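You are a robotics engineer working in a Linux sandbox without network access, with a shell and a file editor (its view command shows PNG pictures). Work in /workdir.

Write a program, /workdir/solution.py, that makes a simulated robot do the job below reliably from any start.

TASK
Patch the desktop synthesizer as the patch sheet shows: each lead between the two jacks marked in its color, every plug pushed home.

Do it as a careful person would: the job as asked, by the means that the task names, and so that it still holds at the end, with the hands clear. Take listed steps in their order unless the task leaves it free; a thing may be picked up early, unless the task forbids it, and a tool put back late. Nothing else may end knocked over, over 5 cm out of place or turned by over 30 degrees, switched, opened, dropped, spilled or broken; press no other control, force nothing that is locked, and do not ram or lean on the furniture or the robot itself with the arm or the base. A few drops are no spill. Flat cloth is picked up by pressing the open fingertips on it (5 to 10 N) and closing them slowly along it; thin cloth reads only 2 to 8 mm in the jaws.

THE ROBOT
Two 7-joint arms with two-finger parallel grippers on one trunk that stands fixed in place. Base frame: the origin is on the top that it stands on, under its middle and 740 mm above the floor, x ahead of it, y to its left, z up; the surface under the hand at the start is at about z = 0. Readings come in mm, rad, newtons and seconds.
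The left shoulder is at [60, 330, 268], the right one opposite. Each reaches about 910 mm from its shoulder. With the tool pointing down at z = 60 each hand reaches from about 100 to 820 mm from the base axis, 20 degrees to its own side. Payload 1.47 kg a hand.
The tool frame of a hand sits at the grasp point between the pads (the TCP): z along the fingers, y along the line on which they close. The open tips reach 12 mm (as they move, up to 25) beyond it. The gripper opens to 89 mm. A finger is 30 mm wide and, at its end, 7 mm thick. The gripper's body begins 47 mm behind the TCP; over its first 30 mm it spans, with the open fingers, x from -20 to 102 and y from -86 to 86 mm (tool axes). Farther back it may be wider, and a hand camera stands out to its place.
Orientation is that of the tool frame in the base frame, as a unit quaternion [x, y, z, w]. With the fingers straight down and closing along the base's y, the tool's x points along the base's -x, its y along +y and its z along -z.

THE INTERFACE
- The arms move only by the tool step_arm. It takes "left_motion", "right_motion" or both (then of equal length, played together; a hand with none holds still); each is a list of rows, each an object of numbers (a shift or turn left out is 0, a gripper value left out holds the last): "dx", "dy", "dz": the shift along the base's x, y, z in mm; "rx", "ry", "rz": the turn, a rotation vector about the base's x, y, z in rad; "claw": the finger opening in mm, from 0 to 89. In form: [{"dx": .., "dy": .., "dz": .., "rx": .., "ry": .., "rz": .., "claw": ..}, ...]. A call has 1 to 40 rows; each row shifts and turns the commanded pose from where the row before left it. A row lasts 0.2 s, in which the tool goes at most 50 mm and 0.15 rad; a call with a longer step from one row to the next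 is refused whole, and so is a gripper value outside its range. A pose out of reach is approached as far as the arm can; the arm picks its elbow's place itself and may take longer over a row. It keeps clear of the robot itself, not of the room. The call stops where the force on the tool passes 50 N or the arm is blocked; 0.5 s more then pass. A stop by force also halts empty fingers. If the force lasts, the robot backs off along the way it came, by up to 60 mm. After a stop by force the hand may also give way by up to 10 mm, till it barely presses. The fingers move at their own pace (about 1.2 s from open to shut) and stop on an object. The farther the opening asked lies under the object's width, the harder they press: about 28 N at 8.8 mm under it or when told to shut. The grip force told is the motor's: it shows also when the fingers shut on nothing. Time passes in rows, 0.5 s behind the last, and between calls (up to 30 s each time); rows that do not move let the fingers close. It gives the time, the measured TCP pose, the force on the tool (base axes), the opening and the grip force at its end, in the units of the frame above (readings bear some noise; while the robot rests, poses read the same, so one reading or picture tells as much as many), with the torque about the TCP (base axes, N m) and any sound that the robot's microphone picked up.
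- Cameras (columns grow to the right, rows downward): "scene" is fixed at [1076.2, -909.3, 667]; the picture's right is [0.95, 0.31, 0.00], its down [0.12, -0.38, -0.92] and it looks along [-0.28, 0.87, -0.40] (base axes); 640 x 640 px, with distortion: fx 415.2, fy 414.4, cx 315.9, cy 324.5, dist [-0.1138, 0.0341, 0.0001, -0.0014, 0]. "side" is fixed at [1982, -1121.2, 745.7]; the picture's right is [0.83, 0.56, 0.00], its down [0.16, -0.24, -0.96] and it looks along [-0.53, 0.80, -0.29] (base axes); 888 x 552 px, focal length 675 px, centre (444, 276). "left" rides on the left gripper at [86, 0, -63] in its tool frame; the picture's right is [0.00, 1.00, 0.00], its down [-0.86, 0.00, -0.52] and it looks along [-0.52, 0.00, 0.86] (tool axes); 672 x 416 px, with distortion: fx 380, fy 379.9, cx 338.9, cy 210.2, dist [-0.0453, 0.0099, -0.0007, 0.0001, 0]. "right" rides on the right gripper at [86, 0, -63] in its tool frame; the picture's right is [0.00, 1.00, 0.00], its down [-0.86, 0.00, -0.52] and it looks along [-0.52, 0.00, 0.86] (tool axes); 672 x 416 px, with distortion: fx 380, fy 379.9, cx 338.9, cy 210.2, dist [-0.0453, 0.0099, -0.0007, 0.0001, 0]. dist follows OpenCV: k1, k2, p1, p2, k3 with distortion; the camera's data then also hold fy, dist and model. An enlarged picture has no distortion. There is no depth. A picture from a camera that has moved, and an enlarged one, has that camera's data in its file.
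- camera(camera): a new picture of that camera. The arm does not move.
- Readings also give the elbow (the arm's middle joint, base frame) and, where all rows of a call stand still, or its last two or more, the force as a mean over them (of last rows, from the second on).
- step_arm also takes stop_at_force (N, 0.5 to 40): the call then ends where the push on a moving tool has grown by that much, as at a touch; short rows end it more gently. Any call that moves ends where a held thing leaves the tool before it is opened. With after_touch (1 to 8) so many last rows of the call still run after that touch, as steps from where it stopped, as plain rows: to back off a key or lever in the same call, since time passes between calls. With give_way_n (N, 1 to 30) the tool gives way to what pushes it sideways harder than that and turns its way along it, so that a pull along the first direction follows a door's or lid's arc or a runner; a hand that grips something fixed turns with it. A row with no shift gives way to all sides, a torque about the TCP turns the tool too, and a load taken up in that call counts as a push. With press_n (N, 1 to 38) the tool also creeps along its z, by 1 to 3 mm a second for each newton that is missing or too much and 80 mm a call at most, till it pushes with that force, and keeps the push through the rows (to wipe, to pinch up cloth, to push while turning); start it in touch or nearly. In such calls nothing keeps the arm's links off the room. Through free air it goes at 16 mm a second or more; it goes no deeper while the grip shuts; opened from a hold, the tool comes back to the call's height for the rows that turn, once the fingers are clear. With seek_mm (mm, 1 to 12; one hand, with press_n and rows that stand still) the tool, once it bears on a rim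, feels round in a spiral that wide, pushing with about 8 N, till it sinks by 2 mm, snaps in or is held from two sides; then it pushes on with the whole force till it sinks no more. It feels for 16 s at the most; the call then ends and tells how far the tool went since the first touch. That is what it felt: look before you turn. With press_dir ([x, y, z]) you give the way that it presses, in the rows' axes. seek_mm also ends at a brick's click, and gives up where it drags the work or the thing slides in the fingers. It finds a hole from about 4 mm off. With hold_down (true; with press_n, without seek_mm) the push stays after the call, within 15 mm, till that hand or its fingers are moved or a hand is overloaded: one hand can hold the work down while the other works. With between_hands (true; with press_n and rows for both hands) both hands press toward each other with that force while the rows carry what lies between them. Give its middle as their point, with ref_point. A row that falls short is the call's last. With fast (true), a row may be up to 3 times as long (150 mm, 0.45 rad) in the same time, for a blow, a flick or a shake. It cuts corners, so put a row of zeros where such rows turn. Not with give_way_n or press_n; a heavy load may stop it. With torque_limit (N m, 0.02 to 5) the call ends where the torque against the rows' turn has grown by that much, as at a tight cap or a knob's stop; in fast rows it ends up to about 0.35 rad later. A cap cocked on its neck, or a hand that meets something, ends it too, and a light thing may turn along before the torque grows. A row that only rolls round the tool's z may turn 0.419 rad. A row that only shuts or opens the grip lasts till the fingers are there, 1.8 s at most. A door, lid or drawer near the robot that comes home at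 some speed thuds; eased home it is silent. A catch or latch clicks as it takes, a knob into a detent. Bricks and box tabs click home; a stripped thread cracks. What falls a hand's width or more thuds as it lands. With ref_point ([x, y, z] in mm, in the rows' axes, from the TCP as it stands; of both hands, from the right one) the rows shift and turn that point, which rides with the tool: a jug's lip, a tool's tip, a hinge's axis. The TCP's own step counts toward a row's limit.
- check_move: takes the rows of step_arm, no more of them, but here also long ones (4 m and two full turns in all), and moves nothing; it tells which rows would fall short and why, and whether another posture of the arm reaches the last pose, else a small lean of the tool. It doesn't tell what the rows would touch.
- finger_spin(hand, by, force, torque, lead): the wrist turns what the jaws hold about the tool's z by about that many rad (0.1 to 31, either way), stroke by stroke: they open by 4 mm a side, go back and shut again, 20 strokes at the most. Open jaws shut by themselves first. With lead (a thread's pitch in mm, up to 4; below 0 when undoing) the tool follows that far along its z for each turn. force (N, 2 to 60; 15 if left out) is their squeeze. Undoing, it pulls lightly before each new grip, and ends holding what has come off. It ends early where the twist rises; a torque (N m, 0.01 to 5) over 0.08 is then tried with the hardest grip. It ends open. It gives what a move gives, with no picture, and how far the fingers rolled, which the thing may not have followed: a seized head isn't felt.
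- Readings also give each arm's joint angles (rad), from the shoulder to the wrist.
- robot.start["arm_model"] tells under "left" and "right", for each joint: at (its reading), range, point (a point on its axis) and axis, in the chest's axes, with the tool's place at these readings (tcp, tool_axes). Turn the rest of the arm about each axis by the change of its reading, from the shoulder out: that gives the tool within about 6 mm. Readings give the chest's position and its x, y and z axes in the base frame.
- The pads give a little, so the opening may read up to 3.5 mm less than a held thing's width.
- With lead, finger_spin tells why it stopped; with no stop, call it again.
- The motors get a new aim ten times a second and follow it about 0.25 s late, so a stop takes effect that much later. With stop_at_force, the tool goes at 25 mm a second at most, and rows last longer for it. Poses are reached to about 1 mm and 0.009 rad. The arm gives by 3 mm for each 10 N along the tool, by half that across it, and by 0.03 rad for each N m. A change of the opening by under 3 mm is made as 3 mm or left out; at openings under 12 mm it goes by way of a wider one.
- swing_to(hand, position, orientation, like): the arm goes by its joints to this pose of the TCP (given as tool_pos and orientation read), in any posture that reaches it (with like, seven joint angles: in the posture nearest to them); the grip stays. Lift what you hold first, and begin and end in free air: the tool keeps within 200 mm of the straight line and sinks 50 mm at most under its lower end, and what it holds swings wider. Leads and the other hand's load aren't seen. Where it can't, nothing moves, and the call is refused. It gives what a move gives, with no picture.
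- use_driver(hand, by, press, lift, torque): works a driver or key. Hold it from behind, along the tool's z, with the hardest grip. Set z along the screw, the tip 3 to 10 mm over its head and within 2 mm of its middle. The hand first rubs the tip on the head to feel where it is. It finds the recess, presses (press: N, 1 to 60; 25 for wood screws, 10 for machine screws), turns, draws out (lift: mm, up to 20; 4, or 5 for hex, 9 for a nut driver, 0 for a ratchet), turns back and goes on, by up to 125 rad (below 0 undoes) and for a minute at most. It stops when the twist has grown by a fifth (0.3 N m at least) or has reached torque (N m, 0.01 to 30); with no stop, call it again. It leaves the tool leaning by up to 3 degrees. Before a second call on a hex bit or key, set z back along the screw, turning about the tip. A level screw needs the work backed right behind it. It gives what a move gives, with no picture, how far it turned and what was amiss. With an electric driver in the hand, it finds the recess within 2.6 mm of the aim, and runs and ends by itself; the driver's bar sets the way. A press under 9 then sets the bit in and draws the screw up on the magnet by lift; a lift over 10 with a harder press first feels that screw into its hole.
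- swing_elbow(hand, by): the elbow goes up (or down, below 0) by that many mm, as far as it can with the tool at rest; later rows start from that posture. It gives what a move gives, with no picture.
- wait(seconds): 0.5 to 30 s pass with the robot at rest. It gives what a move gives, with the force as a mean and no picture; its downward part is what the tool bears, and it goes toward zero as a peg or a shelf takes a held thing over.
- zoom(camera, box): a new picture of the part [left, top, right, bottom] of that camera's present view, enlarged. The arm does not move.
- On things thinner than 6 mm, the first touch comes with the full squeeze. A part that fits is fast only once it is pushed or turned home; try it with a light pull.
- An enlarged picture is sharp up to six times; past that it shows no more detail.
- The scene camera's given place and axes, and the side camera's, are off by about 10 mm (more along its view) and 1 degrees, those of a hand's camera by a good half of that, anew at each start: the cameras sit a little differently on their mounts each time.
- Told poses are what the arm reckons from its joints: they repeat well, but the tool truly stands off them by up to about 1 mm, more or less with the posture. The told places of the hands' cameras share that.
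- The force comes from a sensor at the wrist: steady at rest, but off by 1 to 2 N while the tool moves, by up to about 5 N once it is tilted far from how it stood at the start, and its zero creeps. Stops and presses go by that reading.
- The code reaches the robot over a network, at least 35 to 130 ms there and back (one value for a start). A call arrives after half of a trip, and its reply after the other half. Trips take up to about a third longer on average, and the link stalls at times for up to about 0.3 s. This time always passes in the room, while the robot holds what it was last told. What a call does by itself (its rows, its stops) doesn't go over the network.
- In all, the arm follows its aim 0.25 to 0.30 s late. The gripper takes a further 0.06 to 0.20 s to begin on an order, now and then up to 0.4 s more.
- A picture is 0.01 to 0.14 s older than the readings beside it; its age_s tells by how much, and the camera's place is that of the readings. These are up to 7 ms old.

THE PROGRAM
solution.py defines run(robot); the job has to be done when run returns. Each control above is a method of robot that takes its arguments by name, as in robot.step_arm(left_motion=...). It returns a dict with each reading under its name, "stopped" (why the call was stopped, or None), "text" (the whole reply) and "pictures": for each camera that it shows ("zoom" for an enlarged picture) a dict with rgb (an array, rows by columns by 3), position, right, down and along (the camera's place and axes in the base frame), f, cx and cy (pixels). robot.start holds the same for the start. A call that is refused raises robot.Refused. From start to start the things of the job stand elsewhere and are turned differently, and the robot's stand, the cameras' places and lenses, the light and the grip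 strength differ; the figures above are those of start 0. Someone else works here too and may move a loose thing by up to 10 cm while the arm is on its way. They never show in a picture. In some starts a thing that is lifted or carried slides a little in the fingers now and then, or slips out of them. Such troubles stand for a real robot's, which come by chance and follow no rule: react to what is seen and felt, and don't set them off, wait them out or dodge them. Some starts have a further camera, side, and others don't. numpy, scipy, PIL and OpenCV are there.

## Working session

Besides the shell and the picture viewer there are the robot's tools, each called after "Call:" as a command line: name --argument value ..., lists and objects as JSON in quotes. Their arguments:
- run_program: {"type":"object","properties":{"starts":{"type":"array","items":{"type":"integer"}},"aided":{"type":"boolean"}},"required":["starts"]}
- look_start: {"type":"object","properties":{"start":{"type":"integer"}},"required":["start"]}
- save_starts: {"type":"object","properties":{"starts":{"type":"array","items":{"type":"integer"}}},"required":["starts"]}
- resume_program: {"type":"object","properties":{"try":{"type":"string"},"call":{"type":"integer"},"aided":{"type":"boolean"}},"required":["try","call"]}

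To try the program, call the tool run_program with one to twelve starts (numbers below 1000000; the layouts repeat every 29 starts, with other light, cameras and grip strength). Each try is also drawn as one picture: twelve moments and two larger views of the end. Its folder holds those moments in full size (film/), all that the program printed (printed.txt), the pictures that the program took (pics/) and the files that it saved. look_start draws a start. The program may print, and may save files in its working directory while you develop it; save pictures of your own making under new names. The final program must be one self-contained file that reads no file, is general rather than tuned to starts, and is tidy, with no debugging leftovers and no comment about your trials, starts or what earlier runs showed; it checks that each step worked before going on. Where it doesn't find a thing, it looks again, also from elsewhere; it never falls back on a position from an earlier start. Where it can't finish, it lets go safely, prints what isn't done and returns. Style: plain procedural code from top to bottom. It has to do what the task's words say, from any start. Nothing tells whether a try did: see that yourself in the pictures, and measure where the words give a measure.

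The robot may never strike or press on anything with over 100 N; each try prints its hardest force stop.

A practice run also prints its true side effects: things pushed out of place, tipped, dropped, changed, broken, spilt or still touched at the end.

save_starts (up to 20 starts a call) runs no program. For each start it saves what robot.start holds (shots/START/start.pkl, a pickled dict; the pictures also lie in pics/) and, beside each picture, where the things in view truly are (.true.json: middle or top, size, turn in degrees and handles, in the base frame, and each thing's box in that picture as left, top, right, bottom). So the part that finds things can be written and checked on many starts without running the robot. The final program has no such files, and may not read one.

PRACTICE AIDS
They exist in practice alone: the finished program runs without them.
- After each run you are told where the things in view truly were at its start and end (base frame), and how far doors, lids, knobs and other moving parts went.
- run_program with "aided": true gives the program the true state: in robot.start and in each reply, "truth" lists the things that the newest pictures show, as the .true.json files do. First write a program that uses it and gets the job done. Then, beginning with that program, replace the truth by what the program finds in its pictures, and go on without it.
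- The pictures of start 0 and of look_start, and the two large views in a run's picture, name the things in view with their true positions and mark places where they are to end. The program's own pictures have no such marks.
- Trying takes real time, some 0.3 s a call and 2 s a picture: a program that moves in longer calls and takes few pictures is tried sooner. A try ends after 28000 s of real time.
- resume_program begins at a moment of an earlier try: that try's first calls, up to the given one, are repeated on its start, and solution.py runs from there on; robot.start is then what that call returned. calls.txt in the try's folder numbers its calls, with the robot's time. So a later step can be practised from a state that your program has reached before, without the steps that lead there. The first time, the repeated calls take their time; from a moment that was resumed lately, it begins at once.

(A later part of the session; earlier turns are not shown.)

```bash
cd /workdir && cat src/a_head.py src/b_arm.py src/c_move.py
```

```text
"""Patch the desktop synthesizer as its patch sheet shows.

Lengths are in mm.  The synthesizer's frame has u along the modules and v toward its back.
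"""
from collections import namedtuple
from types import SimpleNamespace

import cv2
import numpy as np
from scipy.optimize import least_squares, linear_sum_assignment
from scipy.spatial.transform import Rotation

HANDS = ("left", "right")
UP = np.array([0.0, 0.0, 1.0])

# The synthesizer: eight modules side by side, with their jacks as (name, u, v).
MODULES = [("CLOCK", "HALF", None, "OUT"), ("STEPS", "CLOCK", "GATE", "PITCH"),
           ("VOICE", "PITCH", "PULSE", "RAMP"), ("SHAPER", "GATE", None, "OUT"),
           ("FILTER", "IN", "SWEEP", "OUT"), ("AMP", "IN", "LEVEL", "OUT"),
           ("WOBBLE", "RATE", None, "OUT"), ("DELAY", "IN", None, "OUT")]
MODULE_RGB = np.array([(215, 210, 205), (30, 30, 32), (205, 170, 100), (215, 210, 205),
                       (135, 30, 30), (30, 30, 32), (30, 110, 120), (160, 180, 200)], float)
JACK_SLOTS = [(module, row) for module in range(8) for row in range(3) if MODULES[module][row + 1]]
JACK_NAMES = [MODULES[module][0] + " " + MODULES[module][row + 1] for module, row in JACK_SLOTS]
JACKS = np.array([(-200 + 54 * module + 22 * (row == 1), 8 - 32 * row, 0) for module, row in JACK_SLOTS], float)
SYNTH_HALF = np.array([225.0, 80.0])
PANEL_HEIGHT = 50.0
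KNOB_V, KNOB_RADIUS, KNOB_HEIGHT = 41.0, 7.5, 12.0  # two on each module, 13 mm from its middle

# The sheet on its easel, and where on its face the panel is drawn.
SHEET_HALF_WIDTH, SHEET_DEPTH, SHEET_HEIGHT = 210.0, 156.0, 265.0
SHEET_LEAN = np.radians(60)
DRAWING_SCALE, DRAWING_MIDDLE = 0.921, 211.0

# The colours of dots and leads, as shares of the paper's white.
COLOURS = dict(red=(0.75, 0.13, 0.07), orange=(0.95, 0.49, 0.06), yellow=(0.98, 0.87, 0.07),
               green=(0.18, 0.70, 0.24), blue=(0.14, 0.38, 0.90), purple=(0.48, 0.20, 0.72),
               pink=(0.95, 0.49, 0.72), white=(1.0, 1.0, 1.0))
UNMARKED = (0.13, 0.12, 0.10)
BACKGROUNDS = [(0.79, 0.67, 0.50), (0.79, 0.62, 0.38), (0.18, 0.18, 0.19), (0.1, 0.1, 0.1)]  # wood, its shade, felt, black

# A lead: a cable between two plugs.  A plug's point is where it is gripped, its axis points to its tip.
CABLE_LENGTH = 250.0
BARREL_RADIUS, PIN_RADIUS, PIN_LENGTH, POINT_TO_TIP, POINT_TO_CABLE = 5.5, 1.75, 14.0, 27.0, 22.0
LOOSE_END_REACH, LOOSE_END_DIP = 215.0, np.radians(17)  # how the other plug lies when one is seated
HANGS_BEHIND, HANGS_BELOW = 65.0, 285.0  # where its tip hangs from the fingertips

# Points of the tool, and a held plug's tilt from the fingers' way: as picked (each with a cost), and once it stands.
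FINGERTIPS, PINCH, PINCH_TO_TIP = np.array([0.0, 0.0, 25.0]), np.array([-11.0, 0.0, 22.0]), 32.0
GRIP_TILTS, UPRIGHT_TILT = ((np.radians(55), 0.0), (np.radians(68), 0.6)), np.radians(20)
ROLLS = (0.0, 0.3, -0.3, 0.6, -0.6)  # of a grip round the plug
JACK_YAWS = np.radians(np.arange(0, 360, 20))
HOPELESS = 8.0

# An arm as capsules (link, from, to, radius), for the right arm upright, from its shoulder.
ARM_CAPSULES = [
    (0, (0, 0, -268), (0, 0, -240), 62), (0, (0, 0, -215), (0, 0, -110), 52), (1, (0, 0, -75), (0, 0, -35), 50),
    (1, (0, -18, 0), (0, 70, 0), 52), (2, (0, 72, 35), (0, 72, 100), 54), (2, (0, 35, 107), (0, -10, 115), 52),
    (3, (0, 0, 155), (0, 0, 200), 48), (3, (17, 0, 231), (35, 0, 262), 48), (3, (52, 25, 293), (52, -70, 293), 48),
    (4, (33, -78, 318), (-25, -78, 395), 46), (4, (-25, -39, 402), (-25, 0, 410), 46),
    (5, (-25, 0, 445), (-25, 0, 510), 45), (5, (-25, -35, 540), (-25, -70, 590), 38),
    (6, (-25, -65, 635), (-25, 35, 635), 42), (6, (-63, 0, 635), (-101, 0, 615), 42),
    (6, (-101, 0, 650), (-101, 0, 730), 44)]
# A nearly shut gripper with its camera, as spheres (x, y, z, radius) in the tool frame.
FINGER_SPHERES = [(x, y, z, 7.5) for x in (-7.5, 7.5) for y in (-11, 11) for z in (16, 3, -10)]
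FINGER_SPHERES += [(x, y, 22, 1.5) for x in (-12.5, 12.5) for y in (-16.5, 16.5)]
GRIPPER_SPHERES = [(0, -18, -28, 17), (0, 18, -28, 17), (0, -22, -64, 26), (0, 22, -64, 26), (0, -18, -95, 32),
                   (0, 18, -95, 32), (0, 0, -130, 44), (-44, 0, -98, 26), (89, 0, -79, 22), (60, 0, -102, 13)]
MAST_SPHERES = [(0, 0, 30, 48)] + [(-105 * k / 22, 0, 35 * k, 26) for k in range(2, 22)] + [(-105, 0, 770, 65)]
LINK_MARGIN, GRIPPER_MARGIN = 14.0, 4.0
SELF_MARGIN, FINGER_SWEEP = 16.0, 10.0  # the robot keeps about this far from itself, and farther beside its fingers
CLUTTER_HEIGHT = 98.0
ARCH_HEIGHT, HOVER_HEIGHT = 190.0, 215.0
PARKED = np.array([0.8, -0.1, -1.7, 1.7, 0.1, 1.44, 0.0])  # high up and out to the arm's own side

SEARCH_PLACES = [(-300, -70), (300, -70), (0, -170), (0, 0), (-300, -280), (300, -280), (-450, 60), (450, 60)]  # u, v
READY_OPENING, RELEASE_OPENING = 24.0, 18.0
FIRM_WIDTH = 10.75  # a narrower grip has only the barrel's upper side

Station = namedtuple("Station", "place yaw lean roll", defaults=[0.0, 0.0])  # the fingertips and the tool's angles
S = SimpleNamespace()  # what the program knows so far


class Setback(Exception):
    """A step did not work."""


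# ---------------------------------------------------------------- geometry

def unit(v):
    return v / (np.linalg.norm(v, axis=-1, keepdims=True) + 1e-12)


def turn(vector):
    return Rotation.from_rotvec(vector).as_matrix()


def heading(yaw):
    return np.stack([np.cos(yaw), np.sin(yaw), np.zeros_like(yaw, float)], -1)


def yaw_of(v):
    return np.arctan2(v[..., 1], v[..., 0])


def wrap(angle):
    return (angle + np.pi) % (2 * np.pi) - np.pi


def frame(origin, yaw):
    return SimpleNamespace(origin=np.array(origin, float), yaw=yaw, axes=turn(UP * yaw))


def to_base(f, points):
    return np.asarray(points, float) @ f.axes.T + f.origin


def to_frame(f, points):
    return (np.asarray(points, float) - f.origin) @ f.axes


def tool_axes(yaw, lean, roll=0.0):
    """Fingers down, camera toward yaw; a positive lean points the fingers toward the camera's side."""
    return Rotation.from_euler("ZXY", [yaw, roll, -lean]).as_matrix() * [1, -1, -1]


def between(start, end, step=20.0, step_angle=0.08):
    """Poses (position, axes) in even steps from start (left out) to end."""
    shift = end[0] - start[0]
    spin = Rotation.from_matrix(end[1] @ start[1].T).as_rotvec()
    n = int(max(1, np.ceil(np.linalg.norm(shift) / step), np.ceil(np.linalg.norm(spin) / step_angle)))
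    return [(start[0] + shift * k / n, turn(spin * k / n) @ start[1]) for k in range(1, n + 1)]


def shifted(pose, shift):
    return pose[0] + shift, pose[1]


# ---------------------------------------------------------------- arm model

def make_arm(start, hand):
    """The arm's joint axes and its covering spheres, for all joints at zero."""
    model = start["arm_model"][hand]
    chest_axes, chest = np.array(start["chest axes"], float), np.array(start["chest position"], float)
    arm = SimpleNamespace(hand=hand, limits=np.array(model["range"]),
                          points=np.array(model["point"]) @ chest_axes + chest,
                          axes=unit(np.array(model["axis"]) @ chest_axes))
    turns, shifts = link_frames(arm, -np.array(model["at"]))
    turns, shifts = turns[0], shifts[0]
    arm.points = np.einsum("kij,kj->ki", turns[:7], arm.points) + shifts[:7]
    arm.axes = np.einsum("kij,kj->ki", turns[:7], arm.axes)
    arm.tcp = turns[7] @ (np.array(model["tcp"]) @ chest_axes + chest) + shifts[7]
    arm.tool = Rotation.from_matrix(turns[7] @ (np.array(model["tool_axes"]) @ chest_axes).T).as_matrix()
    mirror = np.array([1, 1 if hand == "right" else -1, 1])
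    spheres = []
    for link, a, b, radius in ARM_CAPSULES:
        count = int(np.ceil(np.linalg.norm(np.subtract(b, a)) / 40)) + 1
        margin = LINK_MARGIN if link > 2 else GRIPPER_MARGIN
        spheres += [(link, *(arm.points[0] + mirror * p), radius, margin, 0) for p in np.linspace(a, b, count)]
    for group, margin in ((GRIPPER_SPHERES, GRIPPER_MARGIN), (FINGER_SPHERES, 0)):
        spheres += [(7, *(arm.tcp + arm.tool @ s[:3]), s[3], margin, FINGER_SWEEP * (s[1] != 0)) for s in group]
    spheres = np.array(spheres)
    arm.link, arm.centres = spheres[:, 0].astype(int), spheres[:, 1:4]
    arm.radius = spheres[:, 4]
    arm.padded, arm.shy = arm.radius + spheres[:, 5], arm.radius + spheres[:, 6] + SELF_MARGIN
    arm.moving = (arm.link > 1) | (np.linalg.norm((arm.centres - arm.points[0])[:, :2], axis=1) > 30)
    return arm


def link_frames(arm, q):
    """Turns and shifts of the base and the seven links, for each row of joint angles."""
    q = np.atleast_2d(q)
    cross = np.cross(np.eye(3), arm.axes[:, None])
    joint = (np.eye(3) + np.sin(q)[..., None, None] * cross + (1 - np.cos(q))[..., None, None] * (cross @ cross))
    turns, shifts = np.empty((len(q), 8, 3, 3)), np.zeros((len(q), 8, 3))
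    turns[:, 0] = np.eye(3)
    for k in range(7):
        turns[:, k + 1] = turns[:, k] @ joint[:, k]
        shifts[:, k + 1] = shifts[:, k] + (turns[:, k] - turns[:, k + 1]) @ arm.points[k]
    return turns, shifts


def tool_pose(arm, q):
    turns, shifts = link_frames(arm, q)
    return turns[0, 7] @ arm.tcp + shifts[0, 7], turns[0, 7] @ arm.tool


def solve_joints(arm, q, pose, rounds):
    """Least joint motion from each row of q to the pose; also tells which rows got there."""
    q = np.array(np.atleast_2d(q), float)
    for left in range(rounds, -1, -1):
        turns, shifts = link_frames(arm, q)
        tcp = turns[:, 7] @ arm.tcp + shifts[:, 7]
        spin = Rotation.from_matrix(pose[1] @ (turns[:, 7] @ arm.tool).transpose(0, 2, 1)).as_rotvec()
        error = np.c_[(pose[0] - tcp) / 300, spin]
        if left == 0 or np.abs(error).max() < 1e-3:
            return q, np.abs(error).max(1) < 4e-3
        axes = np.einsum("nkij,kj->nki", turns[:, :7], arm.axes)
        points = np.einsum("nkij,kj->nki", turns[:, :7], arm.points) + shifts[:, :7]
        jacobian = np.concatenate([np.cross(axes, tcp[:, None] - points) / 300, axes], 2)
        gram = jacobian.transpose(0, 2, 1) @ jacobian + 1e-4 * np.eye(6)
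        step = (jacobian @ np.linalg.solve(gram, error[..., None]))[..., 0]
        step *= np.minimum(1, 0.35 / (np.abs(step).max(1, keepdims=True) + 1e-9))
        q = np.clip(q + step, arm.limits[:, 0], arm.limits[:, 1])


def sphere_centres(arm, q):
    turns, shifts = link_frames(arm, q)
    return np.einsum("nkij,kj->nki", turns[:, arm.link], arm.centres) + shifts[:, arm.link]


def pair_distances(a, b):
    squares = (a ** 2).sum(-1)[..., :, None] + (b ** 2).sum(-1)[..., None, :] - 2 * a @ np.swapaxes(b, -1, -2)
    return np.sqrt(np.maximum(squares, 0))


def box_distance(points, low, high):
    outside = np.maximum(np.array(low) - points, points - np.array(high))
    return np.linalg.norm(np.maximum(outside, 0), axis=-1) + np.minimum(outside.max(-1), 0)


def sheet_distance(points):
    p = to_frame(S.sheet, points)
    face = p[..., 2] * np.cos(SHEET_LEAN) - p[..., 1] * np.sin(SHEET_LEAN)
    return np.maximum(face, box_distance(p, (-SHEET_HALF_WIDTH, -4, -50),
                                         (SHEET_HALF_WIDTH, SHEET_DEPTH, SHEET_HEIGHT))) - 6


def room_at(points):
    """Distance from points to the nearest thing that stands on the table."""
    posts = np.array(MAST_SPHERES, float)
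    room = (pair_distances(points, posts[:, :3]) - posts[:, 3]).min(-1)
    if S.synth is not None:
        p = to_frame(S.synth, points)
        room = np.minimum(room, box_distance(p, (*-SYNTH_HALF, -99), (*SYNTH_HALF, 0)))
        from_middle = np.abs(p[..., 0] + 189 - 54 * np.clip((p[..., 0] + 216) // 54, 0, 7))
        from_knob = np.hypot(from_middle - 13, p[..., 1] - KNOB_V) - KNOB_RADIUS
        room = np.minimum(room, np.maximum(from_knob, p[..., 2] - KNOB_HEIGHT) - 1)
        for jack in S.seated:
            room = np.minimum(room, box_distance(p, JACKS[jack], JACKS[jack] + 32 * UP) - 6.5)
    return room if S.sheet is None else np.minimum(room, sheet_distance(points))


def clearance(arm, q, other=None, floor=0.0):
    """Room left round the arm in each posture, with the other arm as it stands or in the posture given."""
    centres = sphere_centres(arm, q)[:, arm.moving]
    link, radius = arm.link[arm.moving], arm.radius[arm.moving]
    lowest = np.select([link == 7, link > 2], [floor, max(floor, CLUTTER_HEIGHT)], 0)
    room = np.minimum(centres[..., 2] - lowest, room_at(centres)) - arm.padded[arm.moving]
    other_arm = S.arms[other_hand(arm.hand)]
    others = sphere_centres(other_arm, joints(other_arm.hand) if other is None else other)[0]
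    apart = (pair_distances(centres, others) - other_arm.radius - 4).min(-1)
    far = link >= 5
    column = pair_distances(centres[:, far], arm.centres[~arm.moving]) - arm.radius[~arm.moving]
    apart[:, far] = np.minimum(apart[:, far], column.min(-1))
    for outer, inner in ((far, link <= 2), (link == 7, (link == 3) | (link == 4))):
        own = pair_distances(centres[:, outer], centres[:, inner]) - radius[inner]
        apart[:, outer] = np.minimum(apart[:, outer], own.min(-1))
    return np.minimum(room, apart - arm.shy[arm.moving]).min(1)


def limit_margin(arm, q):
    return np.minimum(q - arm.limits[:, 0], arm.limits[:, 1] - q).min(-1)


def first_guesses(arm, positions, count):
    """Postures to start solving from: count different ones for each run of positions."""
    seeds = np.random.default_rng(0).uniform([-1.3, -0.6, -1.3, 0.9, -0.8, 0.5, 0], [1.3, 1.0, 1.3, 2.7, 0.8, 2.0, 0], (count, 7))
    seeds[:, 6] = np.linspace(-2.6, 2.6, count)
    seeds = np.tile(seeds, (len(positions) // count, 1))
    seeds[:, 0] += yaw_of(positions - arm.points[0]) * np.sign(arm.axes[0, 2])
    return seeds


def postures(arm, pose, other=None, floor=0.0, count=48):
    """Clear, elbow-up postures that reach the pose, the roomiest first."""
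    q, reached = solve_joints(arm, first_guesses(arm, np.tile(pose[0], (count, 1)), count), pose, 30)
    q = q[reached & (limit_margin(arm, q) > 0.12) & (q[:, 5] > 0.2)]
    if len(q):
        q = q[clearance(arm, q, other, floor) > 0]
    return q[np.argsort(awkwardness(arm, q))] if len(q) else q


def awkwardness(arm, q):
    """Grows as the elbow hangs, the shoulder turns to the front, or a joint nears a limit or a singular pose."""
    turns, shifts = link_frames(arm, q)
    elbow = turns[:, 3] @ arm.points[3] + shifts[:, 3]
    return (np.maximum(0, 0.7 - limit_margin(arm, q)) * 2 + (560 - elbow[:, 2]) / 300
            + np.maximum(0, 0.6 - np.abs(q[:, 5])) * 2 + 0.1 * q[:, 4] ** 2 + 0.03 * q[:, 2] ** 2
            + np.maximum(0, 0.3 - q[:, 0]) * 0.5)


# ---------------------------------------------------------------- moving

def other_hand(hand):
    return HANDS[hand == "left"]


def joints(hand):
    return np.array(S.reading[hand + "_joint angles"], float)


def pose_now(hand):
    return (np.array(S.reading[hand + "_tool_pos"], float),
            Rotation.from_quat(S.reading[hand + "_orientation"]).as_matrix())


def force_now(hand):
    return np.array(S.reading[hand + "_wrist_force"], float)


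def command(name, **arguments):
    S.reading = getattr(S.robot, name)(**arguments)
    S.heard |= {sound for sound in ("snap", "pop", "thud") if sound in S.reading["text"].partition("heard")[2]}
    return S.reading


def step_rows(hand, rows, **options):
    """Play rows; tells why they were stopped, or None."""
    for first in range(0, len(rows), 40):
        if command("step_arm", **{hand + "_motion": rows[first:first + 40]}, **options)["stopped"]:
            return S.reading["stopped"]
    return None


def set_grip(hand, opening):
    step_rows(hand, [{"claw": float(opening)}])


def rows_along(path):
    return [dict(zip(("dx", "dy", "dz", "rx", "ry", "rz"),
                     np.r_[b[0] - a[0], Rotation.from_matrix(b[1] @ a[1].T).as_rotvec()].tolist()))
            for a, b in zip(path, path[1:])]


def glide(hand, poses, step=25.0, **options):
    """Move the tool along straight lines through the poses; tells why it was stopped, or None."""
    path = [pose_now(hand)]
    for pose in poses:
        path += between(path[-1], pose, step, min(0.12, step / 150))
    return step_rows(hand, rows_along(path), **options)


def falls_short(hand, way, ends):
    """Whether the robot itself finds that, after the poses of the way, the hand would not reach all those of the ends."""
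    rows = rows_along([pose_now(hand), *way[::len(way) // 36 + 1], *ends])
    try:
        told = S.robot.check_move(**{hand + "_motion": rows})["text"]
    except S.robot.Refused:
        return False
    short = [int(word) for word in told.split("(")[0].replace(",", " ").split() if word.isdigit()]
    note_if(short, "check", told[-150:])
    return max(short, default=0) > len(rows) - len(ends)


def find_route(arm, start, goal, floor, seed):
    """Joint postures from start to goal with clear straight moves between them (two random trees)."""
    ends = clearance(arm, [start, goal], floor=floor)
    least = min(0.0, ends.min() - 3)

    def clear(a, b):
        count = int(np.abs(b - a).max() / 0.04) + 2
        return clearance(arm, np.linspace(a, b, count), floor=floor).min() >= least

    if clear(start, goal):
        return [goal]
    random = np.random.default_rng(seed)
    low = np.maximum(np.minimum(start, goal) - 1.0, arm.limits[:, 0] + 0.1)
    high = np.minimum(np.maximum(start, goal) + 1.0, arm.limits[:, 1] - 0.1)
    trees = [[[start]], [[goal]]]
    for attempt in range(500):
        grown, met = trees[attempt % 2], trees[1 - attempt % 2]
        aim = random.uniform(low, high)
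        branch = min(grown, key=lambda b: np.linalg.norm(b[-1] - aim))
        node = branch[-1] + (aim - branch[-1]) * min(1, 0.7 / np.linalg.norm(aim - branch[-1]))
        if not clear(branch[-1], node):
            continue
        grown.append(branch + [node])
        facing = min(met, key=lambda b: np.linalg.norm(b[-1] - node))
        if clear(node, facing[-1]):
            route = (grown[-1] + facing[::-1])[::1 - 2 * (attempt % 2)]
            short, at = [], 0
            while at < len(route) - 1:
                at = next(k for k in range(len(route) - 1, at, -1) if k == at + 1 or clear(route[at], route[k]))
                short.append(route[at])
            return short
    return None


def swing(hand, goal):
    """One straight move of the joints, in pieces short enough for swing_to."""
    arm, start = S.arms[hand], joints(hand)
    pieces = int(np.ceil((np.abs(goal - start) / [0.35, 0.28, 0.4, 0.35, 0.5, 0.4, 0.7]).max()))
    for q in np.linspace(start, goal, pieces + 1)[1:]:
        if not (swing_piece(hand, q) or swing_piece(hand, (joints(hand) + q) / 2) and swing_piece(hand, q)):
            pose = tool_pose(arm, q)
            if glide(hand, [pose]) or np.linalg.norm(pose_now(hand)[0] - pose[0]) > 20:
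                raise Setback("the arm does not go that way")


def swing_piece(hand, q):
    """Tells whether the robot agreed to go to the posture."""
    position, axes = tool_pose(S.arms[hand], q)
    try:
        command("swing_to", hand=hand, position=position.tolist(),
                orientation=Rotation.from_matrix(axes).as_quat().tolist(), like=q.tolist())
    except S.robot.Refused:
        note("refused", (10 * joints(hand)).round(), (10 * q).round())
        return False
    if S.reading["stopped"]:
        raise Setback("a swing was stopped: " + S.reading["stopped"])
    return True


def travel(hand, goal, floor=None):
    """Take the empty hand through free air to a posture."""
    for seed in range(3):
        route = find_route(S.arms[hand], joints(hand), goal, floor or S.free_height, seed)
        if route is None:
            continue
        try:
            for q in route:
                swing(hand, q)
            if np.abs(joints(hand) - goal).max() < 0.35:
                return
        except Setback as setback:
            print("Trying another way:", setback)
    raise Setback("no free way for the %s arm" % hand)


def travel_to_pose(hand, pose, floor=None):
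    """Take the empty hand to a pose in a comfortable posture near its present one; tells whether there is one."""
    arm = S.arms[hand]
    options = postures(arm, pose, floor=floor or S.free_height)
    if len(options):
        cost = awkwardness(arm, options) + 0.25 * np.linalg.norm(options - joints(hand), axis=1)
        travel(hand, options[cost.argmin()], floor)
    return len(options) > 0


def park(hand):
    if np.abs(joints(hand) - PARKED).max() > 0.35:
        travel(hand, PARKED)
```

```bash
cd /workdir && cat src/j_handle.py src/k_run.py
```

```text
# ---------------------------------------------------------------- handling a plug

def go_along(hand, way, step=25.0, **options):
    """Move along the stations; anything that stops the hand is a setback."""
    stopped = glide(hand, [station_pose(station) for station in way], step, **options)
    if stopped:
        raise Setback("the hand was stopped: " + stopped)


def can_follow(hand, way):
    return len(follow(hand, present_track(hand), way)[0]) > 0


def settle(hand, pose, tolerance):
    """Correct what is left of the way to a pose close by."""
    for _ in range(4):
        if np.linalg.norm(pose_now(hand)[0] - pose[0]) > tolerance:
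            glide(hand, [pose], 4)


def grip_width(hand):
    return S.reading[hand + "_grip_width"]


def check_grip(hand, least=9.0):
    if not least < grip_width(hand) < 2 * BARREL_RADIUS + 2:
        raise Setback("the fingers have no good hold of the plug (%.1f mm)" % grip_width(hand))


def pick_up(hand, pick, least):
    """The fingertips go down round the barrel, or till they feel what it lies on; deeper if the hold is poor."""
    above = lifted(pick, 18)
    go_along(hand, way_through(hand, [station_now(hand), raised(pick, HOVER_HEIGHT), above]), 35)
    command("wait", seconds=0.5)
    settle(hand, station_pose(above), 1.2)
    for deeper in (0, 2):
        pose = station_pose(lifted(pick, -deeper))
        touched = glide(hand, [pose], 3, stop_at_force=4)
        if touched:
            note("touched at", (pose_now(hand)[0] - pose[0]))
            glide(hand, [shifted(pose_now(hand), UP)])
        else:
            settle(hand, pose, 0.8)
        set_grip(hand, 0)
        note_held("picked", hand)
        width = grip_width(hand)
        if least < width < 2 * BARREL_RADIUS + 2:
            return
        set_grip(hand, READY_OPENING)
        if touched:
            break
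    raise Setback("the fingers got no good hold of the plug (%.1f mm)" % width)


def aim(hand, jack):
    """Where the camera sees the jack, and the picture, which shows the plug too."""
    place = to_base(S.synth, JACKS[jack])
    view = close = held_picture(hand, place + 17 * heading(np.arange(8) * np.pi / 4))
    spots = {number: pixel for number, pixel in spot_jacks(view, S.synth, 8).items() if number == jack}
    if not spots:
        view = look(hand)
        spots = fit_synth(view, S.synth, (12, 5))[1]
    if not spots:
        raise Setback("the jack is not where it was")
    offsets = []
    for number, pixel in spots.items():
        camera, sight = ray(view, pixel)
        offsets.append(camera + sight * (place[2] - camera[2]) / sight[2] - to_base(S.synth, JACKS[number]))
    offset = np.median(offsets, 0)
    note("hole offset", offset, len(spots))
    S.synth = frame(S.synth.origin + 0.3 * offset, S.synth.yaw)
    return place + offset, close


def pinch_now(hand):
    position, axes = pose_now(hand)
    return position + axes @ PINCH


def push_now(hand):
    return force_now(hand) - S.force_zero


def feel_tip(hand, hole, tilt, view):
    """Touch the panel beside the jack and look again: gives where the ball of the plug's tip is in the tool."""
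    position, axes = pose_now(hand)
    beside = hole + 5 * axes[:, 1] - axes @ (PINCH + PINCH_TO_TIP * held_axis(tilt))
    glide(hand, [(np.r_[beside[:2], position[2] - 3], axes)], 4, stop_at_force=3)
    if not glide(hand, [shifted(pose_now(hand), (hole[2] + 14 - pinch_now(hand)[2]) * UP)], 1.2, stop_at_force=2.5):
        raise Setback("the pin did not meet the panel")
    views = [view, held_picture(hand)]
    note_view("tip", *views, hole=hole, tilt=tilt)
    note_held("touch %.1f" % (pinch_now(hand) - hole)[2], hand)
    return find_tip(views, hole[2] + PIN_RADIUS, tilt)


def stand_up(hand, hole, yaw, ball):
    """Set the tip into the jack's mouth and, pressing lightly, take the pinch over it; tells whether the tip is in."""
    axes, ahead = pose_now(hand)[1], heading(yaw)
    reach, caught = (axes @ (ball - PINCH)) @ ahead, False
    glide(hand, [shifted(pose_now(hand), 4 * UP)], 4)
    for height in (3.5, 1.7, 0):
        glide(hand, [(hole - np.clip(reach / 15, 0, 1) * ahead + (PIN_RADIUS + height) * UP - axes @ ball, axes)], 3)
    for count in range(12):
        rest = (hole - pinch_now(hand)) @ ahead + (1.5 if caught else 0)
        if count and (rest < 0.5 or not caught and reach - rest > 11):
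            break
        steps = int(np.clip(np.ceil(rest), 1, 4))
        shift = ahead * min(rest / steps, 1.0) + caught * axes[:, 1] * np.clip(0.4 * push_now(hand) @ axes[:, 1], -1, 1) / steps
        step_rows(hand, [{}] * (2 * (count == 0)) + [dict(dx=shift[0], dy=shift[1])] * steps,
                  press_n=float(np.clip(2.7 + S.force_zero[2], 1, 6)), press_dir=[0, 0, -1])
        check_grip(hand, 7)
        caught = caught or push_now(hand) @ ahead < -2
        note_held("arc %s" % ((pinch_now(hand) - hole) @ np.c_[ahead, axes[:, 1], UP]), hand)
    sunk = np.linalg.norm(ball - PINCH) + PIN_RADIUS - (pinch_now(hand) - hole)[2]
    note("caught", caught, "sunk", sunk)
    return caught or reach < 9 and sunk > 1.8


def press(hand, most, lowest):
    """Push down in steps, giving way sideways, till the plug snaps in and a little more; tells whether it did."""
    snapped, waited, push = False, 0, push_now(hand)
    note("from", pinch_now(hand)[2] - lowest)
    while not (snapped and push[2] > 13) and waited < 4 and pinch_now(hand)[2] > lowest:
        down = np.clip(0.35 * ((17 if snapped else most) - push[2]), 0, 2.2)
        before = pinch_now(hand)[2]
        if step_rows(hand, [dict(dx=0.27 * push[0], dy=0.27 * push[1], dz=-down)]):
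            break
        waited += snapped or down < 1 and before - pinch_now(hand)[2] < 0.3
        snapped, push = snapped or "snap" in S.reading["text"], push_now(hand)
        note("  press", pinch_now(hand)[2] - lowest, push, snapped)
    for _ in range(2):
        push = push_now(hand)
        if np.linalg.norm(push) > 5:
            step_rows(hand, [dict(dx=0.15 * push[0], dy=0.15 * push[1], dz=0.27 * push[2])])
    return snapped


def held_by_jack(hand):
    """Whether the plug resists a small move to the side."""
    pose, pushes = pose_now(hand), []
    for way in (1, -1):
        glide(hand, [shifted(pose, 3 * way * pose[1][:, 1] + UP)], 3)
        pushes.append(push_now(hand) @ pose[1][:, 1])
    glide(hand, [pose], 3)
    note("sideways", np.array(pushes))
    return pushes[1] - pushes[0] > 4


def push_in(plan):
    """Put the held plug into the jack and press it home, with a new grip if it slides or sticks."""
    hand, S.trying = plan.taking.hand, jack_mark(plan.jack, plan.yaw)
    for _ in range(3):
        go_along(hand, seating_stations(plan.jack, plan.yaw)[:1], 5, stop_at_force=6)
        check_grip(hand, FIRM_WIDTH - 0.3)
        hole, view = aim(hand, plan.jack)
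        S.force_zero = force_now(hand)
        ball = feel_tip(hand, hole, S.tilt, view)
        S.tilt = np.arctan2(*(ball - PINCH)[[0, 2]])
        if stand_up(hand, hole, plan.yaw, ball):
            if press(hand, 30, hole[2] + 13):
                return
            note_held("stuck", hand)
            if held_by_jack(hand):
                break
            S.tilt = UPRIGHT_TILT
        glide(hand, [shifted(pose_now(hand), 14 * UP)], 5)
    else:
        raise Setback("the pin did not find the jack")
    for _ in range(2):
        set_grip(hand, READY_OPENING)
        axes = tool_axes(plan.yaw, -UPRIGHT_TILT)
        glide(hand, [(hole + 22 * UP - axes @ [0, 0, 19], axes)], 3, stop_at_force=8)
        set_grip(hand, 0)
        note_held("regrip", hand)
        if press(hand, 42, hole[2] + 13):
            return
    raise Setback("the plug did not go home")


def let_go(hand):
    set_grip(hand, RELEASE_OPENING)
    clear = lifted(station_now(hand), 30)
    glide(hand, [station_pose(clear)], 10)
    glide(hand, [station_pose(raised(clear, max(HOVER_HEIGHT, clear.place[2])))])
    set_grip(hand, READY_OPENING)


def carry(plan):
    """Take the held plug along the plan's legs, letting a hanging lead come to rest between them."""
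    hand = plan.taking.hand
    for count, leg in enumerate(plan.legs):
        if count:
            note_hang(plan)
            command("wait", seconds=2)
        go_along(hand, leg, 12 if count else 25)
        check_grip(hand)
    note_far(plan)
    if plan.jack is None:
        glide(hand, [shifted(pose_now(hand), -25 * UP)], 5, stop_at_force=4)


def carry_out(colour, plan):
    hand, S.tilt = plan.taking.hand, plan.taking.tilt
    pick_up(hand, plan.taking.pick, 9 if plan.jack is None else FIRM_WIDTH)
    carry(plan)
    S.lying[colour] = plan.laid
    if plan.jack is None:
        S.laid_at[colour].append(plan.laid[0].point)
    else:
        push_in(plan)
        S.seated[plan.jack], S.seating[plan.jack] = colour, plan
    let_go(hand)
    note_far(plan)


def put_down(hand, colour):
    """After a setback: lay down what the fingers may hold, and lift the hand clear."""
    laid = []
    if 1.5 < grip_width(hand) < RELEASE_OPENING - 2:
        glide(hand, [shifted(pose_now(hand), 25 * UP)], 8)
        axis = pose_now(hand)[1] @ held_axis(max(S.tilt, 0.9))
        plug = SimpleNamespace(point=pinch_now(hand) + (PINCH_TO_TIP - POINT_TO_TIP) * axis, axis=axis)
        held = SimpleNamespace(hand=hand, plug=plug, pick=station_now(hand), cost=0, tracks=present_track(hand))
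        plan = plan_laying(colour, [held])
        try:
            if plan:
                carry(plan)
                laid = plan.laid
        except Setback as setback:
            print("While laying it down:", setback)
    S.lying[colour] = laid
    let_go(hand)

# ---------------------------------------------------------------- the job

def find_synth_again(views):
    """Follow the synthesizer if the pictures show that it has been moved."""
    near = max(len(fit_synth(view, S.synth, (5,))[1]) for view in views)
    far = find_synth(views, S.synth.origin, 130, S.synth.yaw + np.radians(np.arange(-24, 25, 3)))
    if len(far[1]) > max(5, 2 * near):
        note("synth moved", far[0].origin - S.synth.origin, near, len(far[1]))
        S.synth = far[0]


def plausible(plug):
    """The panel's colours can look like a plug, so more is asked of one seen there."""
    return plug.score > 0.72 or room_at(plug.point[None] * [1, 1, 0])[0] > 10


def search(colours, places, twist=0.0):
    """Look at one place after another (u, v) till the loose plugs of these colours have been seen."""
    for colour in colours:
        S.lying[colour] = []
    for u, v in places:
        missing = [colour for colour in colours if len(S.lying[colour]) < loose_count(colour)]
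        if not missing:
            return
        target = to_base(S.synth, [u, v, -PANEL_HEIGHT])
        views = look_round(target, twist)
        note_view("search", *views, centre=target)
        if abs(u) < SYNTH_HALF[0] and views:
            find_synth_again(views)
        for colour in missing:
            for plug in find_plugs(colour, views, target, 290, 0.6):
                apart = [np.linalg.norm(plug.point - known.point) for known in S.lying[colour]]
                if plausible(plug) and len(apart) < loose_count(colour) and all(20 < d < CABLE_LENGTH + 70 for d in apart):
                    note("found", colour, plug.score, to_frame(S.synth, plug.point), plug.axis @ S.synth.axes)
                    S.lying[colour].append(plug)


def look_at_plug(hand, colour, point, over):
    """Close pictures from several sides of the station over the point; gives the plug as they show it, or None."""
    corners = point + 95 * np.array([[1, 0, 0], [-1, 0, 0], [0, 1, 0], [0, -1, 0]])
    views, best = [], None
    for shift, lean in (((0, 65), 0.1), ((0, -65), 0.1), ((-70, 0), 0.3), ((70, 0), -0.1), ((0, 0), 0.1), ((0, 0), None)):
        viewpoint = over if lean is None else Station(over.place + turn(UP * over.yaw)[:, :2] @ shift, over.yaw, lean)
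        way = way_through(hand, [station_now(hand), viewpoint])
        if not can_follow(hand, way):
            continue
        go_along(hand, way, 40)
        views.append(look_closer(hand, corners))
        if len(views) > 1:
            best = max(filter(plausible, find_plugs(colour, views, point, 130, 0.62)), default=None,
                       key=lambda seen: seen.score - np.linalg.norm(seen.point - point) / 500)
            if len(views) > 3 or best and best.score > 0.82:
                break
    note_view("plug", *views, centre=point, colour=colour)
    return best


def measure_plug(colour, taking):
    """Look at the plug from over its pick, and once more if it lies far from there."""
    over = raised(taking.pick, HOVER_HEIGHT)
    seen = look_at_plug(taking.hand, colour, taking.plug.point, over)
    if seen is None:
        raise Setback("the %s plug is not where it was" % colour)
    off = (seen.point - taking.plug.point) * [1, 1, 0]
    if np.linalg.norm(off) > 40:
        seen = look_at_plug(taking.hand, colour, seen.point, over._replace(place=over.place + off)) or seen
    note_seen(colour, seen, taking.plug)
    S.lying[colour] = [seen if plug is taking.plug else plug for plug in S.lying[colour]]
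    return seen


def robot_agrees(plan):
    """Ask the robot whether it will reach the plug and the jack; a place that it won't is shunned from now on."""
    hand, pick = plan.taking.hand, plan.taking.pick
    way = way_through(hand, [station_now(hand), raised(pick, HOVER_HEIGHT), pick])
    checks = [(way, [pick], pick)]
    if plan.jack is not None:
        checks.append((way + sum(plan.legs, []), seating_stations(plan.jack, plan.yaw), jack_mark(plan.jack, plan.yaw)))
    for stations, ends, mark in checks:
        if falls_short(hand, list(map(station_pose, stations)), list(map(station_pose, ends))):
            S.mishaps.append((hand, mark, HOPELESS, 0.2))
            return False
    return True


def stand_by(plan):
    S.hand, S.trying = plan.taking.hand, plan.taking.pick
    park(other_hand(S.hand))
    travel(S.hand, plan.posture)


def approach(colour):
    """Bring a hand over a loose plug of the lead and measure the plug; gives the plan to go on from there."""
    measured = None
    for _ in range(6):
        plan = choose_plan(colour, S.lying[colour])
        if plan is None:
            raise Setback("no way to take a plug of the %s lead" % colour)
        note("plan", colour, describe(plan))
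        stand_by(plan)
        if plan.taking.plug is not measured:
            measured = measure_plug(colour, plan.taking)
            first, plan = plan, choose_plan(colour, [measured], S.hand)
            if plan is None or (plan.jack is None) > (first.jack is None) or plan.cost > first.cost + 1:
                continue
            note("then", describe(plan))
        if robot_agrees(plan):
            S.trying = plan.taking.pick
            return plan
    raise Setback("no steady plan for the %s lead" % colour)


def approach_seated(colour):
    """Gives a plan to pull the lead's seated plug out and seat it anew, which lays its loose plug elsewhere."""
    old = S.seating[seated_jack(colour)]
    grip = SimpleNamespace(plug=None, tilt=UPRIGHT_TILT, pick=seating_stations(old.jack, old.yaw)[-1], cost=0)
    S.mishaps.append((old.taking.hand, jack_mark(old.jack, old.yaw), 3, 0.6))
    del S.seated[old.jack]
    try:
        plan = plan_seating(colour, takings([grip], None), 250)
        if plan is None:
            raise Setback("no way to seat the %s lead anew" % colour)
        note("pull", colour, describe(plan))
        stand_by(plan)
    except Setback:
        S.seated[old.jack] = colour
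        raise
    return plan


def find_lead(colour, twist):
    near = to_frame(S.synth, S.last_place[colour])[:2]
    places = sorted(SEARCH_PLACES, key=lambda place: np.linalg.norm(place - near))
    search([colour], [(np.clip(near[0], -150, 150), -90)] + places, twist)


def patch_lead(colour):
    """Seat the lead's loose plugs, looking for them anew after each setback."""
    setbacks = 0
    for attempt in range(9):
        if loose_count(colour) == 0:
            return
        try:
            S.trying = None
            if setbacks > 2 and loose_count(colour) == 1:
                setbacks = 0
                carry_out(colour, approach_seated(colour))
                continue
            if not S.lying[colour]:
                find_lead(colour, 0.5 * (attempt % 3 - 1))
            carry_out(colour, approach(colour))
            note_scene(colour)
            setbacks = 0
        except Setback as setback:
            print("The %s lead: %s" % (colour, setback))
            note_scene("fail_" + colour)
            setbacks += 1
            if S.trying is not None:
                S.mishaps.append((S.hand, S.trying, 1.5, 0.6))
                S.last_place[colour] = S.trying.place
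            put_down(S.hand, colour)


def check_panel():
    """Look at the seated plugs from several sides; those that don't show are no longer counted as seated."""
    unseen = set(S.seated)
    for hand, twist in zip(2 * (S.hand, other_hand(S.hand)), (0, 0, 0.4, 0.4)):
        if unseen:
            park(other_hand(hand))
            for view in panel_views(hand, twist):
                note_view("check", view)
                for colour in {S.seated[jack] for jack in unseen}:
                    image = likeness(view, colour, view.f / 380)
                    for jack in unseen & set(S.patch[colour]):
                        barrel = to_base(S.synth, JACKS[jack] + np.outer([4, 9, 14, 19], UP))
                        if in_picture(view, barrel).all() and sample(view, barrel[None], image).min() > 0.5:
                            unseen.remove(jack)
    for jack in unseen:
        print("No %s plug shows in %s." % (S.seated.pop(jack), JACK_NAMES[jack]))


def lead_order():
    """From one end of the panel to the other, beginning where an arm's foot stands in front of it."""
    feet = to_frame(S.synth, [foot_of(hand) for hand in HANDS])
    way = -1 if any(v < 0 and 0 < u < SYNTH_HALF[0] + 35 for u, v, _ in feet) else 1
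    return sorted(S.patch, key=lambda colour: way * JACKS[S.patch[colour], 0].mean())


def get_ready(robot):
    S.robot, S.reading = robot, robot.start
    S.arms = {hand: make_arm(robot.start, hand) for hand in HANDS}
    S.mount = {hand: np.zeros(6) for hand in HANDS}
    S.synth = S.sheet = None
    S.lens, S.colour_table, S.patch, S.seated, S.seating, S.lying, S.memory = {}, {}, {}, {}, {}, {}, {}
    S.free_height, S.hand, S.mishaps, S.heard = SHEET_HEIGHT + 20, HANDS[0], [], set()


def look_things_over():
    survey()
    views = calibrate_hands()
    for hand in HANDS:
        learn_colours(hand, views)
    S.patch = read_patch()
    S.laid_at = {colour: [] for colour in S.patch}
    S.last_place = {colour: S.synth.origin for colour in S.patch}
    search(list(S.patch), SEARCH_PLACES[:3])
    known = [plug.point for plugs in S.lying.values() for plug in plugs] + [foot_of(hand) for hand in HANDS]
    known += list(to_base(S.synth, [[u, -200, 0] for u in (-SYNTH_HALF[0], SYNTH_HALF[0])]))
    known += list(to_base(S.synth, [[u, 220, 0] for u in (-360, 360)]))
    S.table = cv2.convexHull(np.array(known, np.float32)[:, :2].copy())


def run(robot):
    get_ready(robot)
    try:
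        look_things_over()
        for _ in range(3):
            for colour in lead_order():
                patch_lead(colour)
            check_panel()
            if not any(loose_count(colour) for colour in S.patch):
                break
    except Setback as setback:
        print("Stopping:", setback)
    for hand in HANDS:
        try:
            park(hand)
        except Setback as setback:
            print("The %s hand stays where it is: %s" % (hand, setback))
    undone = ["%s in %s" % (colour, JACK_NAMES[jack]) for colour in S.patch for jack in S.patch[colour] if jack not in S.seated]
    if undone or not S.patch:
        print("Not done:", ", ".join(undone) or "no lead is patched")
    else:
        print("All leads are patched.")
```

```bash
cd /workdir && grep -E "TRIAL|caught|rock|stiff|UPRIGHT|SCAN|retilt| arc" runs/029_start0/log.txt | cut -c1-330
```

```text
 249.5   TRIAL (0, 0) tilt 52 L 31.1
 255.0   arc [-16.   -0.4  25. ]  F [-1.7  1.7  2.9] w11.2
 256.4   arc [-14.1  -0.2  25.6]  F [-4.   1.5  3.4] w11.2
 257.8   arc [-9.1  0.1 27.5]  F [-3.3  1.2  3.9] w11.2
 259.3   arc [-4.8  0.2 27.9]  F [-2.9  0.1  2.9] w11.2
 260.7   arc [-1.3  0.1 27.7]  F [-2.9  0.8  2.8] w11.2
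 261.9   arc [ 2.3 -0.3 27.3]  F [-2.5  1.7  2.9] w11.2
 261.9   caught True sunk 5.59
 263.3   rock [ 2.6 -0.1] [-1.1 -1.1  3.5] s6.6
 267.2   stiff fz 0.1 [-6.1  3.9 -1.4] [ 1.4 -0.8 -0.1]
 276.5   UPRIGHT tilt 15 L 29.6
 350.9   SCAN 0.4,-6.0:-0.2 -0.0,-3.8:-0.2 -0.5,-3.4:-0.2 -0.9,-1.7:-0.5 -0.6,-0.6:-2.7 0.1,0.2:-3.3 0.4,0.5:-2.8 -0.1,2.4:-1.5 -0.5,3.1:-0.3 0.1,4.5:-0.4
 364.5   retilt 7 [-29.4  -1.4  23.3] [-0.3  0.4  6.2]
 373.8   TRIAL [0. 1.] tilt 58 L 27.1
 379.6   arc [-15.2  -0.8  19.4]  F [-2.   0.9  0.9] w11.2
 381.0   arc [-13.4  -1.   19.7]  F [-4.8  2.6  3.7] w11.2
 382.4   arc [-9.5 -1.3 21.5]  F [-5.3  0.6  4.4] w11.2
 383.8   arc [-4.6 -1.2 22.3]  F [-4.2  0.7  2.8] w11.2
 385.2   arc [-0.9 -0.9 22.4]  F [-4.2  0.9  3.1] w11.2
 386.5   arc [ 1.2 -0.8 22.4]  F [-4.5  0.8  2.7] w11.2
 386.5   caught True sunk 6.44
 387.9   rock [ 1.  -0.1] [-1.1  1.6  2.5] s8.8
 391.7   stiff fz -1.6 [-5.   6.7  1.1] [ 0.6 -1.  -0.4]
 398.1   retilt 0 [-7.9 -0.9 25.6] [0.4 1.  5.1]
 406.9   TRIAL [ 0.  -1.5] tilt 15 L 23.9
 412.6   arc [ 1.1  0.3 24.8]  F [1.5 2.8 3.5] w11.2
 412.6   caught False sunk 0.91
 415.4   rock [ 0.7 -0.2] [0.3 0.2 1.8] s3.5 | [0.4 0. ] [4.  0.7 2.5] s6.1
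 419.3   stiff fz -1.3 [-6.6  4.6 -0.9] [ 0.5 -0.5 -0. ]
 429.4   retilt 3 [-16.2  -1.6  22.9] [1.5 0.9 6.3]
 438.7   TRIAL [0. 2.] tilt 43 L 23.2
 444.2   arc [-9.  -1.2 21.8]  F [-3.1 -0.6  2.7] w11.2
 445.6   arc [-7.3 -1.6 22.7]  F [-5.6  1.5  4.4] w11.2
 447.0   arc [-3.1 -1.5 23.9]  F [-4.8 -0.   3.1] w11.2
 448.4   arc [ 4.7 -1.3 24.8]  F [-0.6  1.5  3.2] w11.2
 448.4   caught True sunk 0.16
 456.9   rock [4.8 0.6] [-1.1  1.2  5. ] s0.2 | [4.1 0.5] [1.8 0.6 4.8] s0.2 | [4.5 2.5] [-0.9  0.2  6. ] s0.4 | [7.  1.3] [-2.1  1.   4.7] s0.4 | [ 6.8 -1.4] [0.8 2.2 5. ] s0.4 | [ 6.3 -0.5] [ 0.8 -0.8  5.2] s0.5
 460.9   stiff fz 1.3 [ 0.3 -0.1  0.2] [ 2.1 -3.7 -0.7]
 467.6   retilt 0 [-7.3 -0.3 24.6] [-0.3  2.1  4.4]
 477.0   TRIAL [2. 0.] tilt 26 L 22.9
 482.6   arc [-2.7 -0.4 23.8]  F [-3.   0.9  2.5] w11.2
 484.0   arc [-0.7 -0.4 24.2]  F [-4.7  2.1  2.9] w11.2
 485.2   arc [ 1.4 -0.5 24.5]  F [-4.9  1.6  2.7] w11.2
 485.2   caught True sunk 0.20
 489.5   rock [ 3.1 -0.3] [-1.5 -0.2  4.7] s0.3 | [ 1.6 -0.1] [ 2.2 -0.6  3.1] s4.1 | [1.8 0.1] [-0.9 -5.   3.7] s4.6
 493.3   stiff fz 0.3 [-11.6  -1.   -5.3] [ 1.3 -0.1  0.2]
 512.2   retilt 10 [-39.2   0.   18.3] [-0.2  0.1  0.2]
 521.4   TRIAL [-3.  0.] tilt 15 L 23.3
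 527.5   arc [ 2.1 -0.3 24.7]  F [2.6 2.7 4. ] w11.2
 527.5   caught False sunk 0.33
 534.6   rock [-1.  -0.3] [0.1 0.2 4.3] s0.3 | [-3.  -0.2] [2.4 0.6 4.2] s0.1 | [-2.8  1.7] [-1.1 -1.9  4.9] s0.1 | [1.6 0.2] [-1.5 -2.   0.5] s2.3 | [ 1.4 -0.3] [2.3 3.4 2.7] s6.0
 538.5   stiff fz -1.4 [-2.8  8.1  2.7] [ 0.9 -0.8 -0.4]
 544.9   retilt 0 [-7.3 -0.8 24.8] [-0.5  2.2  5.1]
 554.2   TRIAL [ 0.  -2.5] tilt 15 L 23.3
 559.5   arc [ 2.  -0.6 24.7]  F [1.7 2.1 3.6] w11.2
 559.5   caught False sunk 0.35
 565.1   rock [ 2.  -3.1] [ 0.6 -0.9  4.2] s0.3 | [-0.3 -2.9] [2.3 0.3 4.6] s0.2 | [0.8 0.1] [-0.5 -3.   1.4] s2.7 | [ 1.2 -0.4] [-3.6  2.5  2.7] s7.1
 569.0   stiff fz 0.1 [-4.   7.   1.3] [ 0.7 -0.3  0.1]
 587.9   retilt 10 [-39.2  -0.1  18.1] [-1.  -1.6 -0.2]
 597.2   TRIAL [0.  1.5] tilt 16 L 22.7
 603.7   arc [ 1.  -1.2 22.2]  F [ 2.5 -0.6  1.7] w11.2
 603.7   caught False sunk 2.26
 605.1   rock [0.9 0.1] [0.6 0.1 3.5] s4.8
 608.9   stiff fz -1.4 [-5.4  4.7  0.3] [ 0.6 -1.  -0.5]
 615.9   retilt 0 [-7.4 -0.8 24.7] [0.3 1.4 4.8]
```

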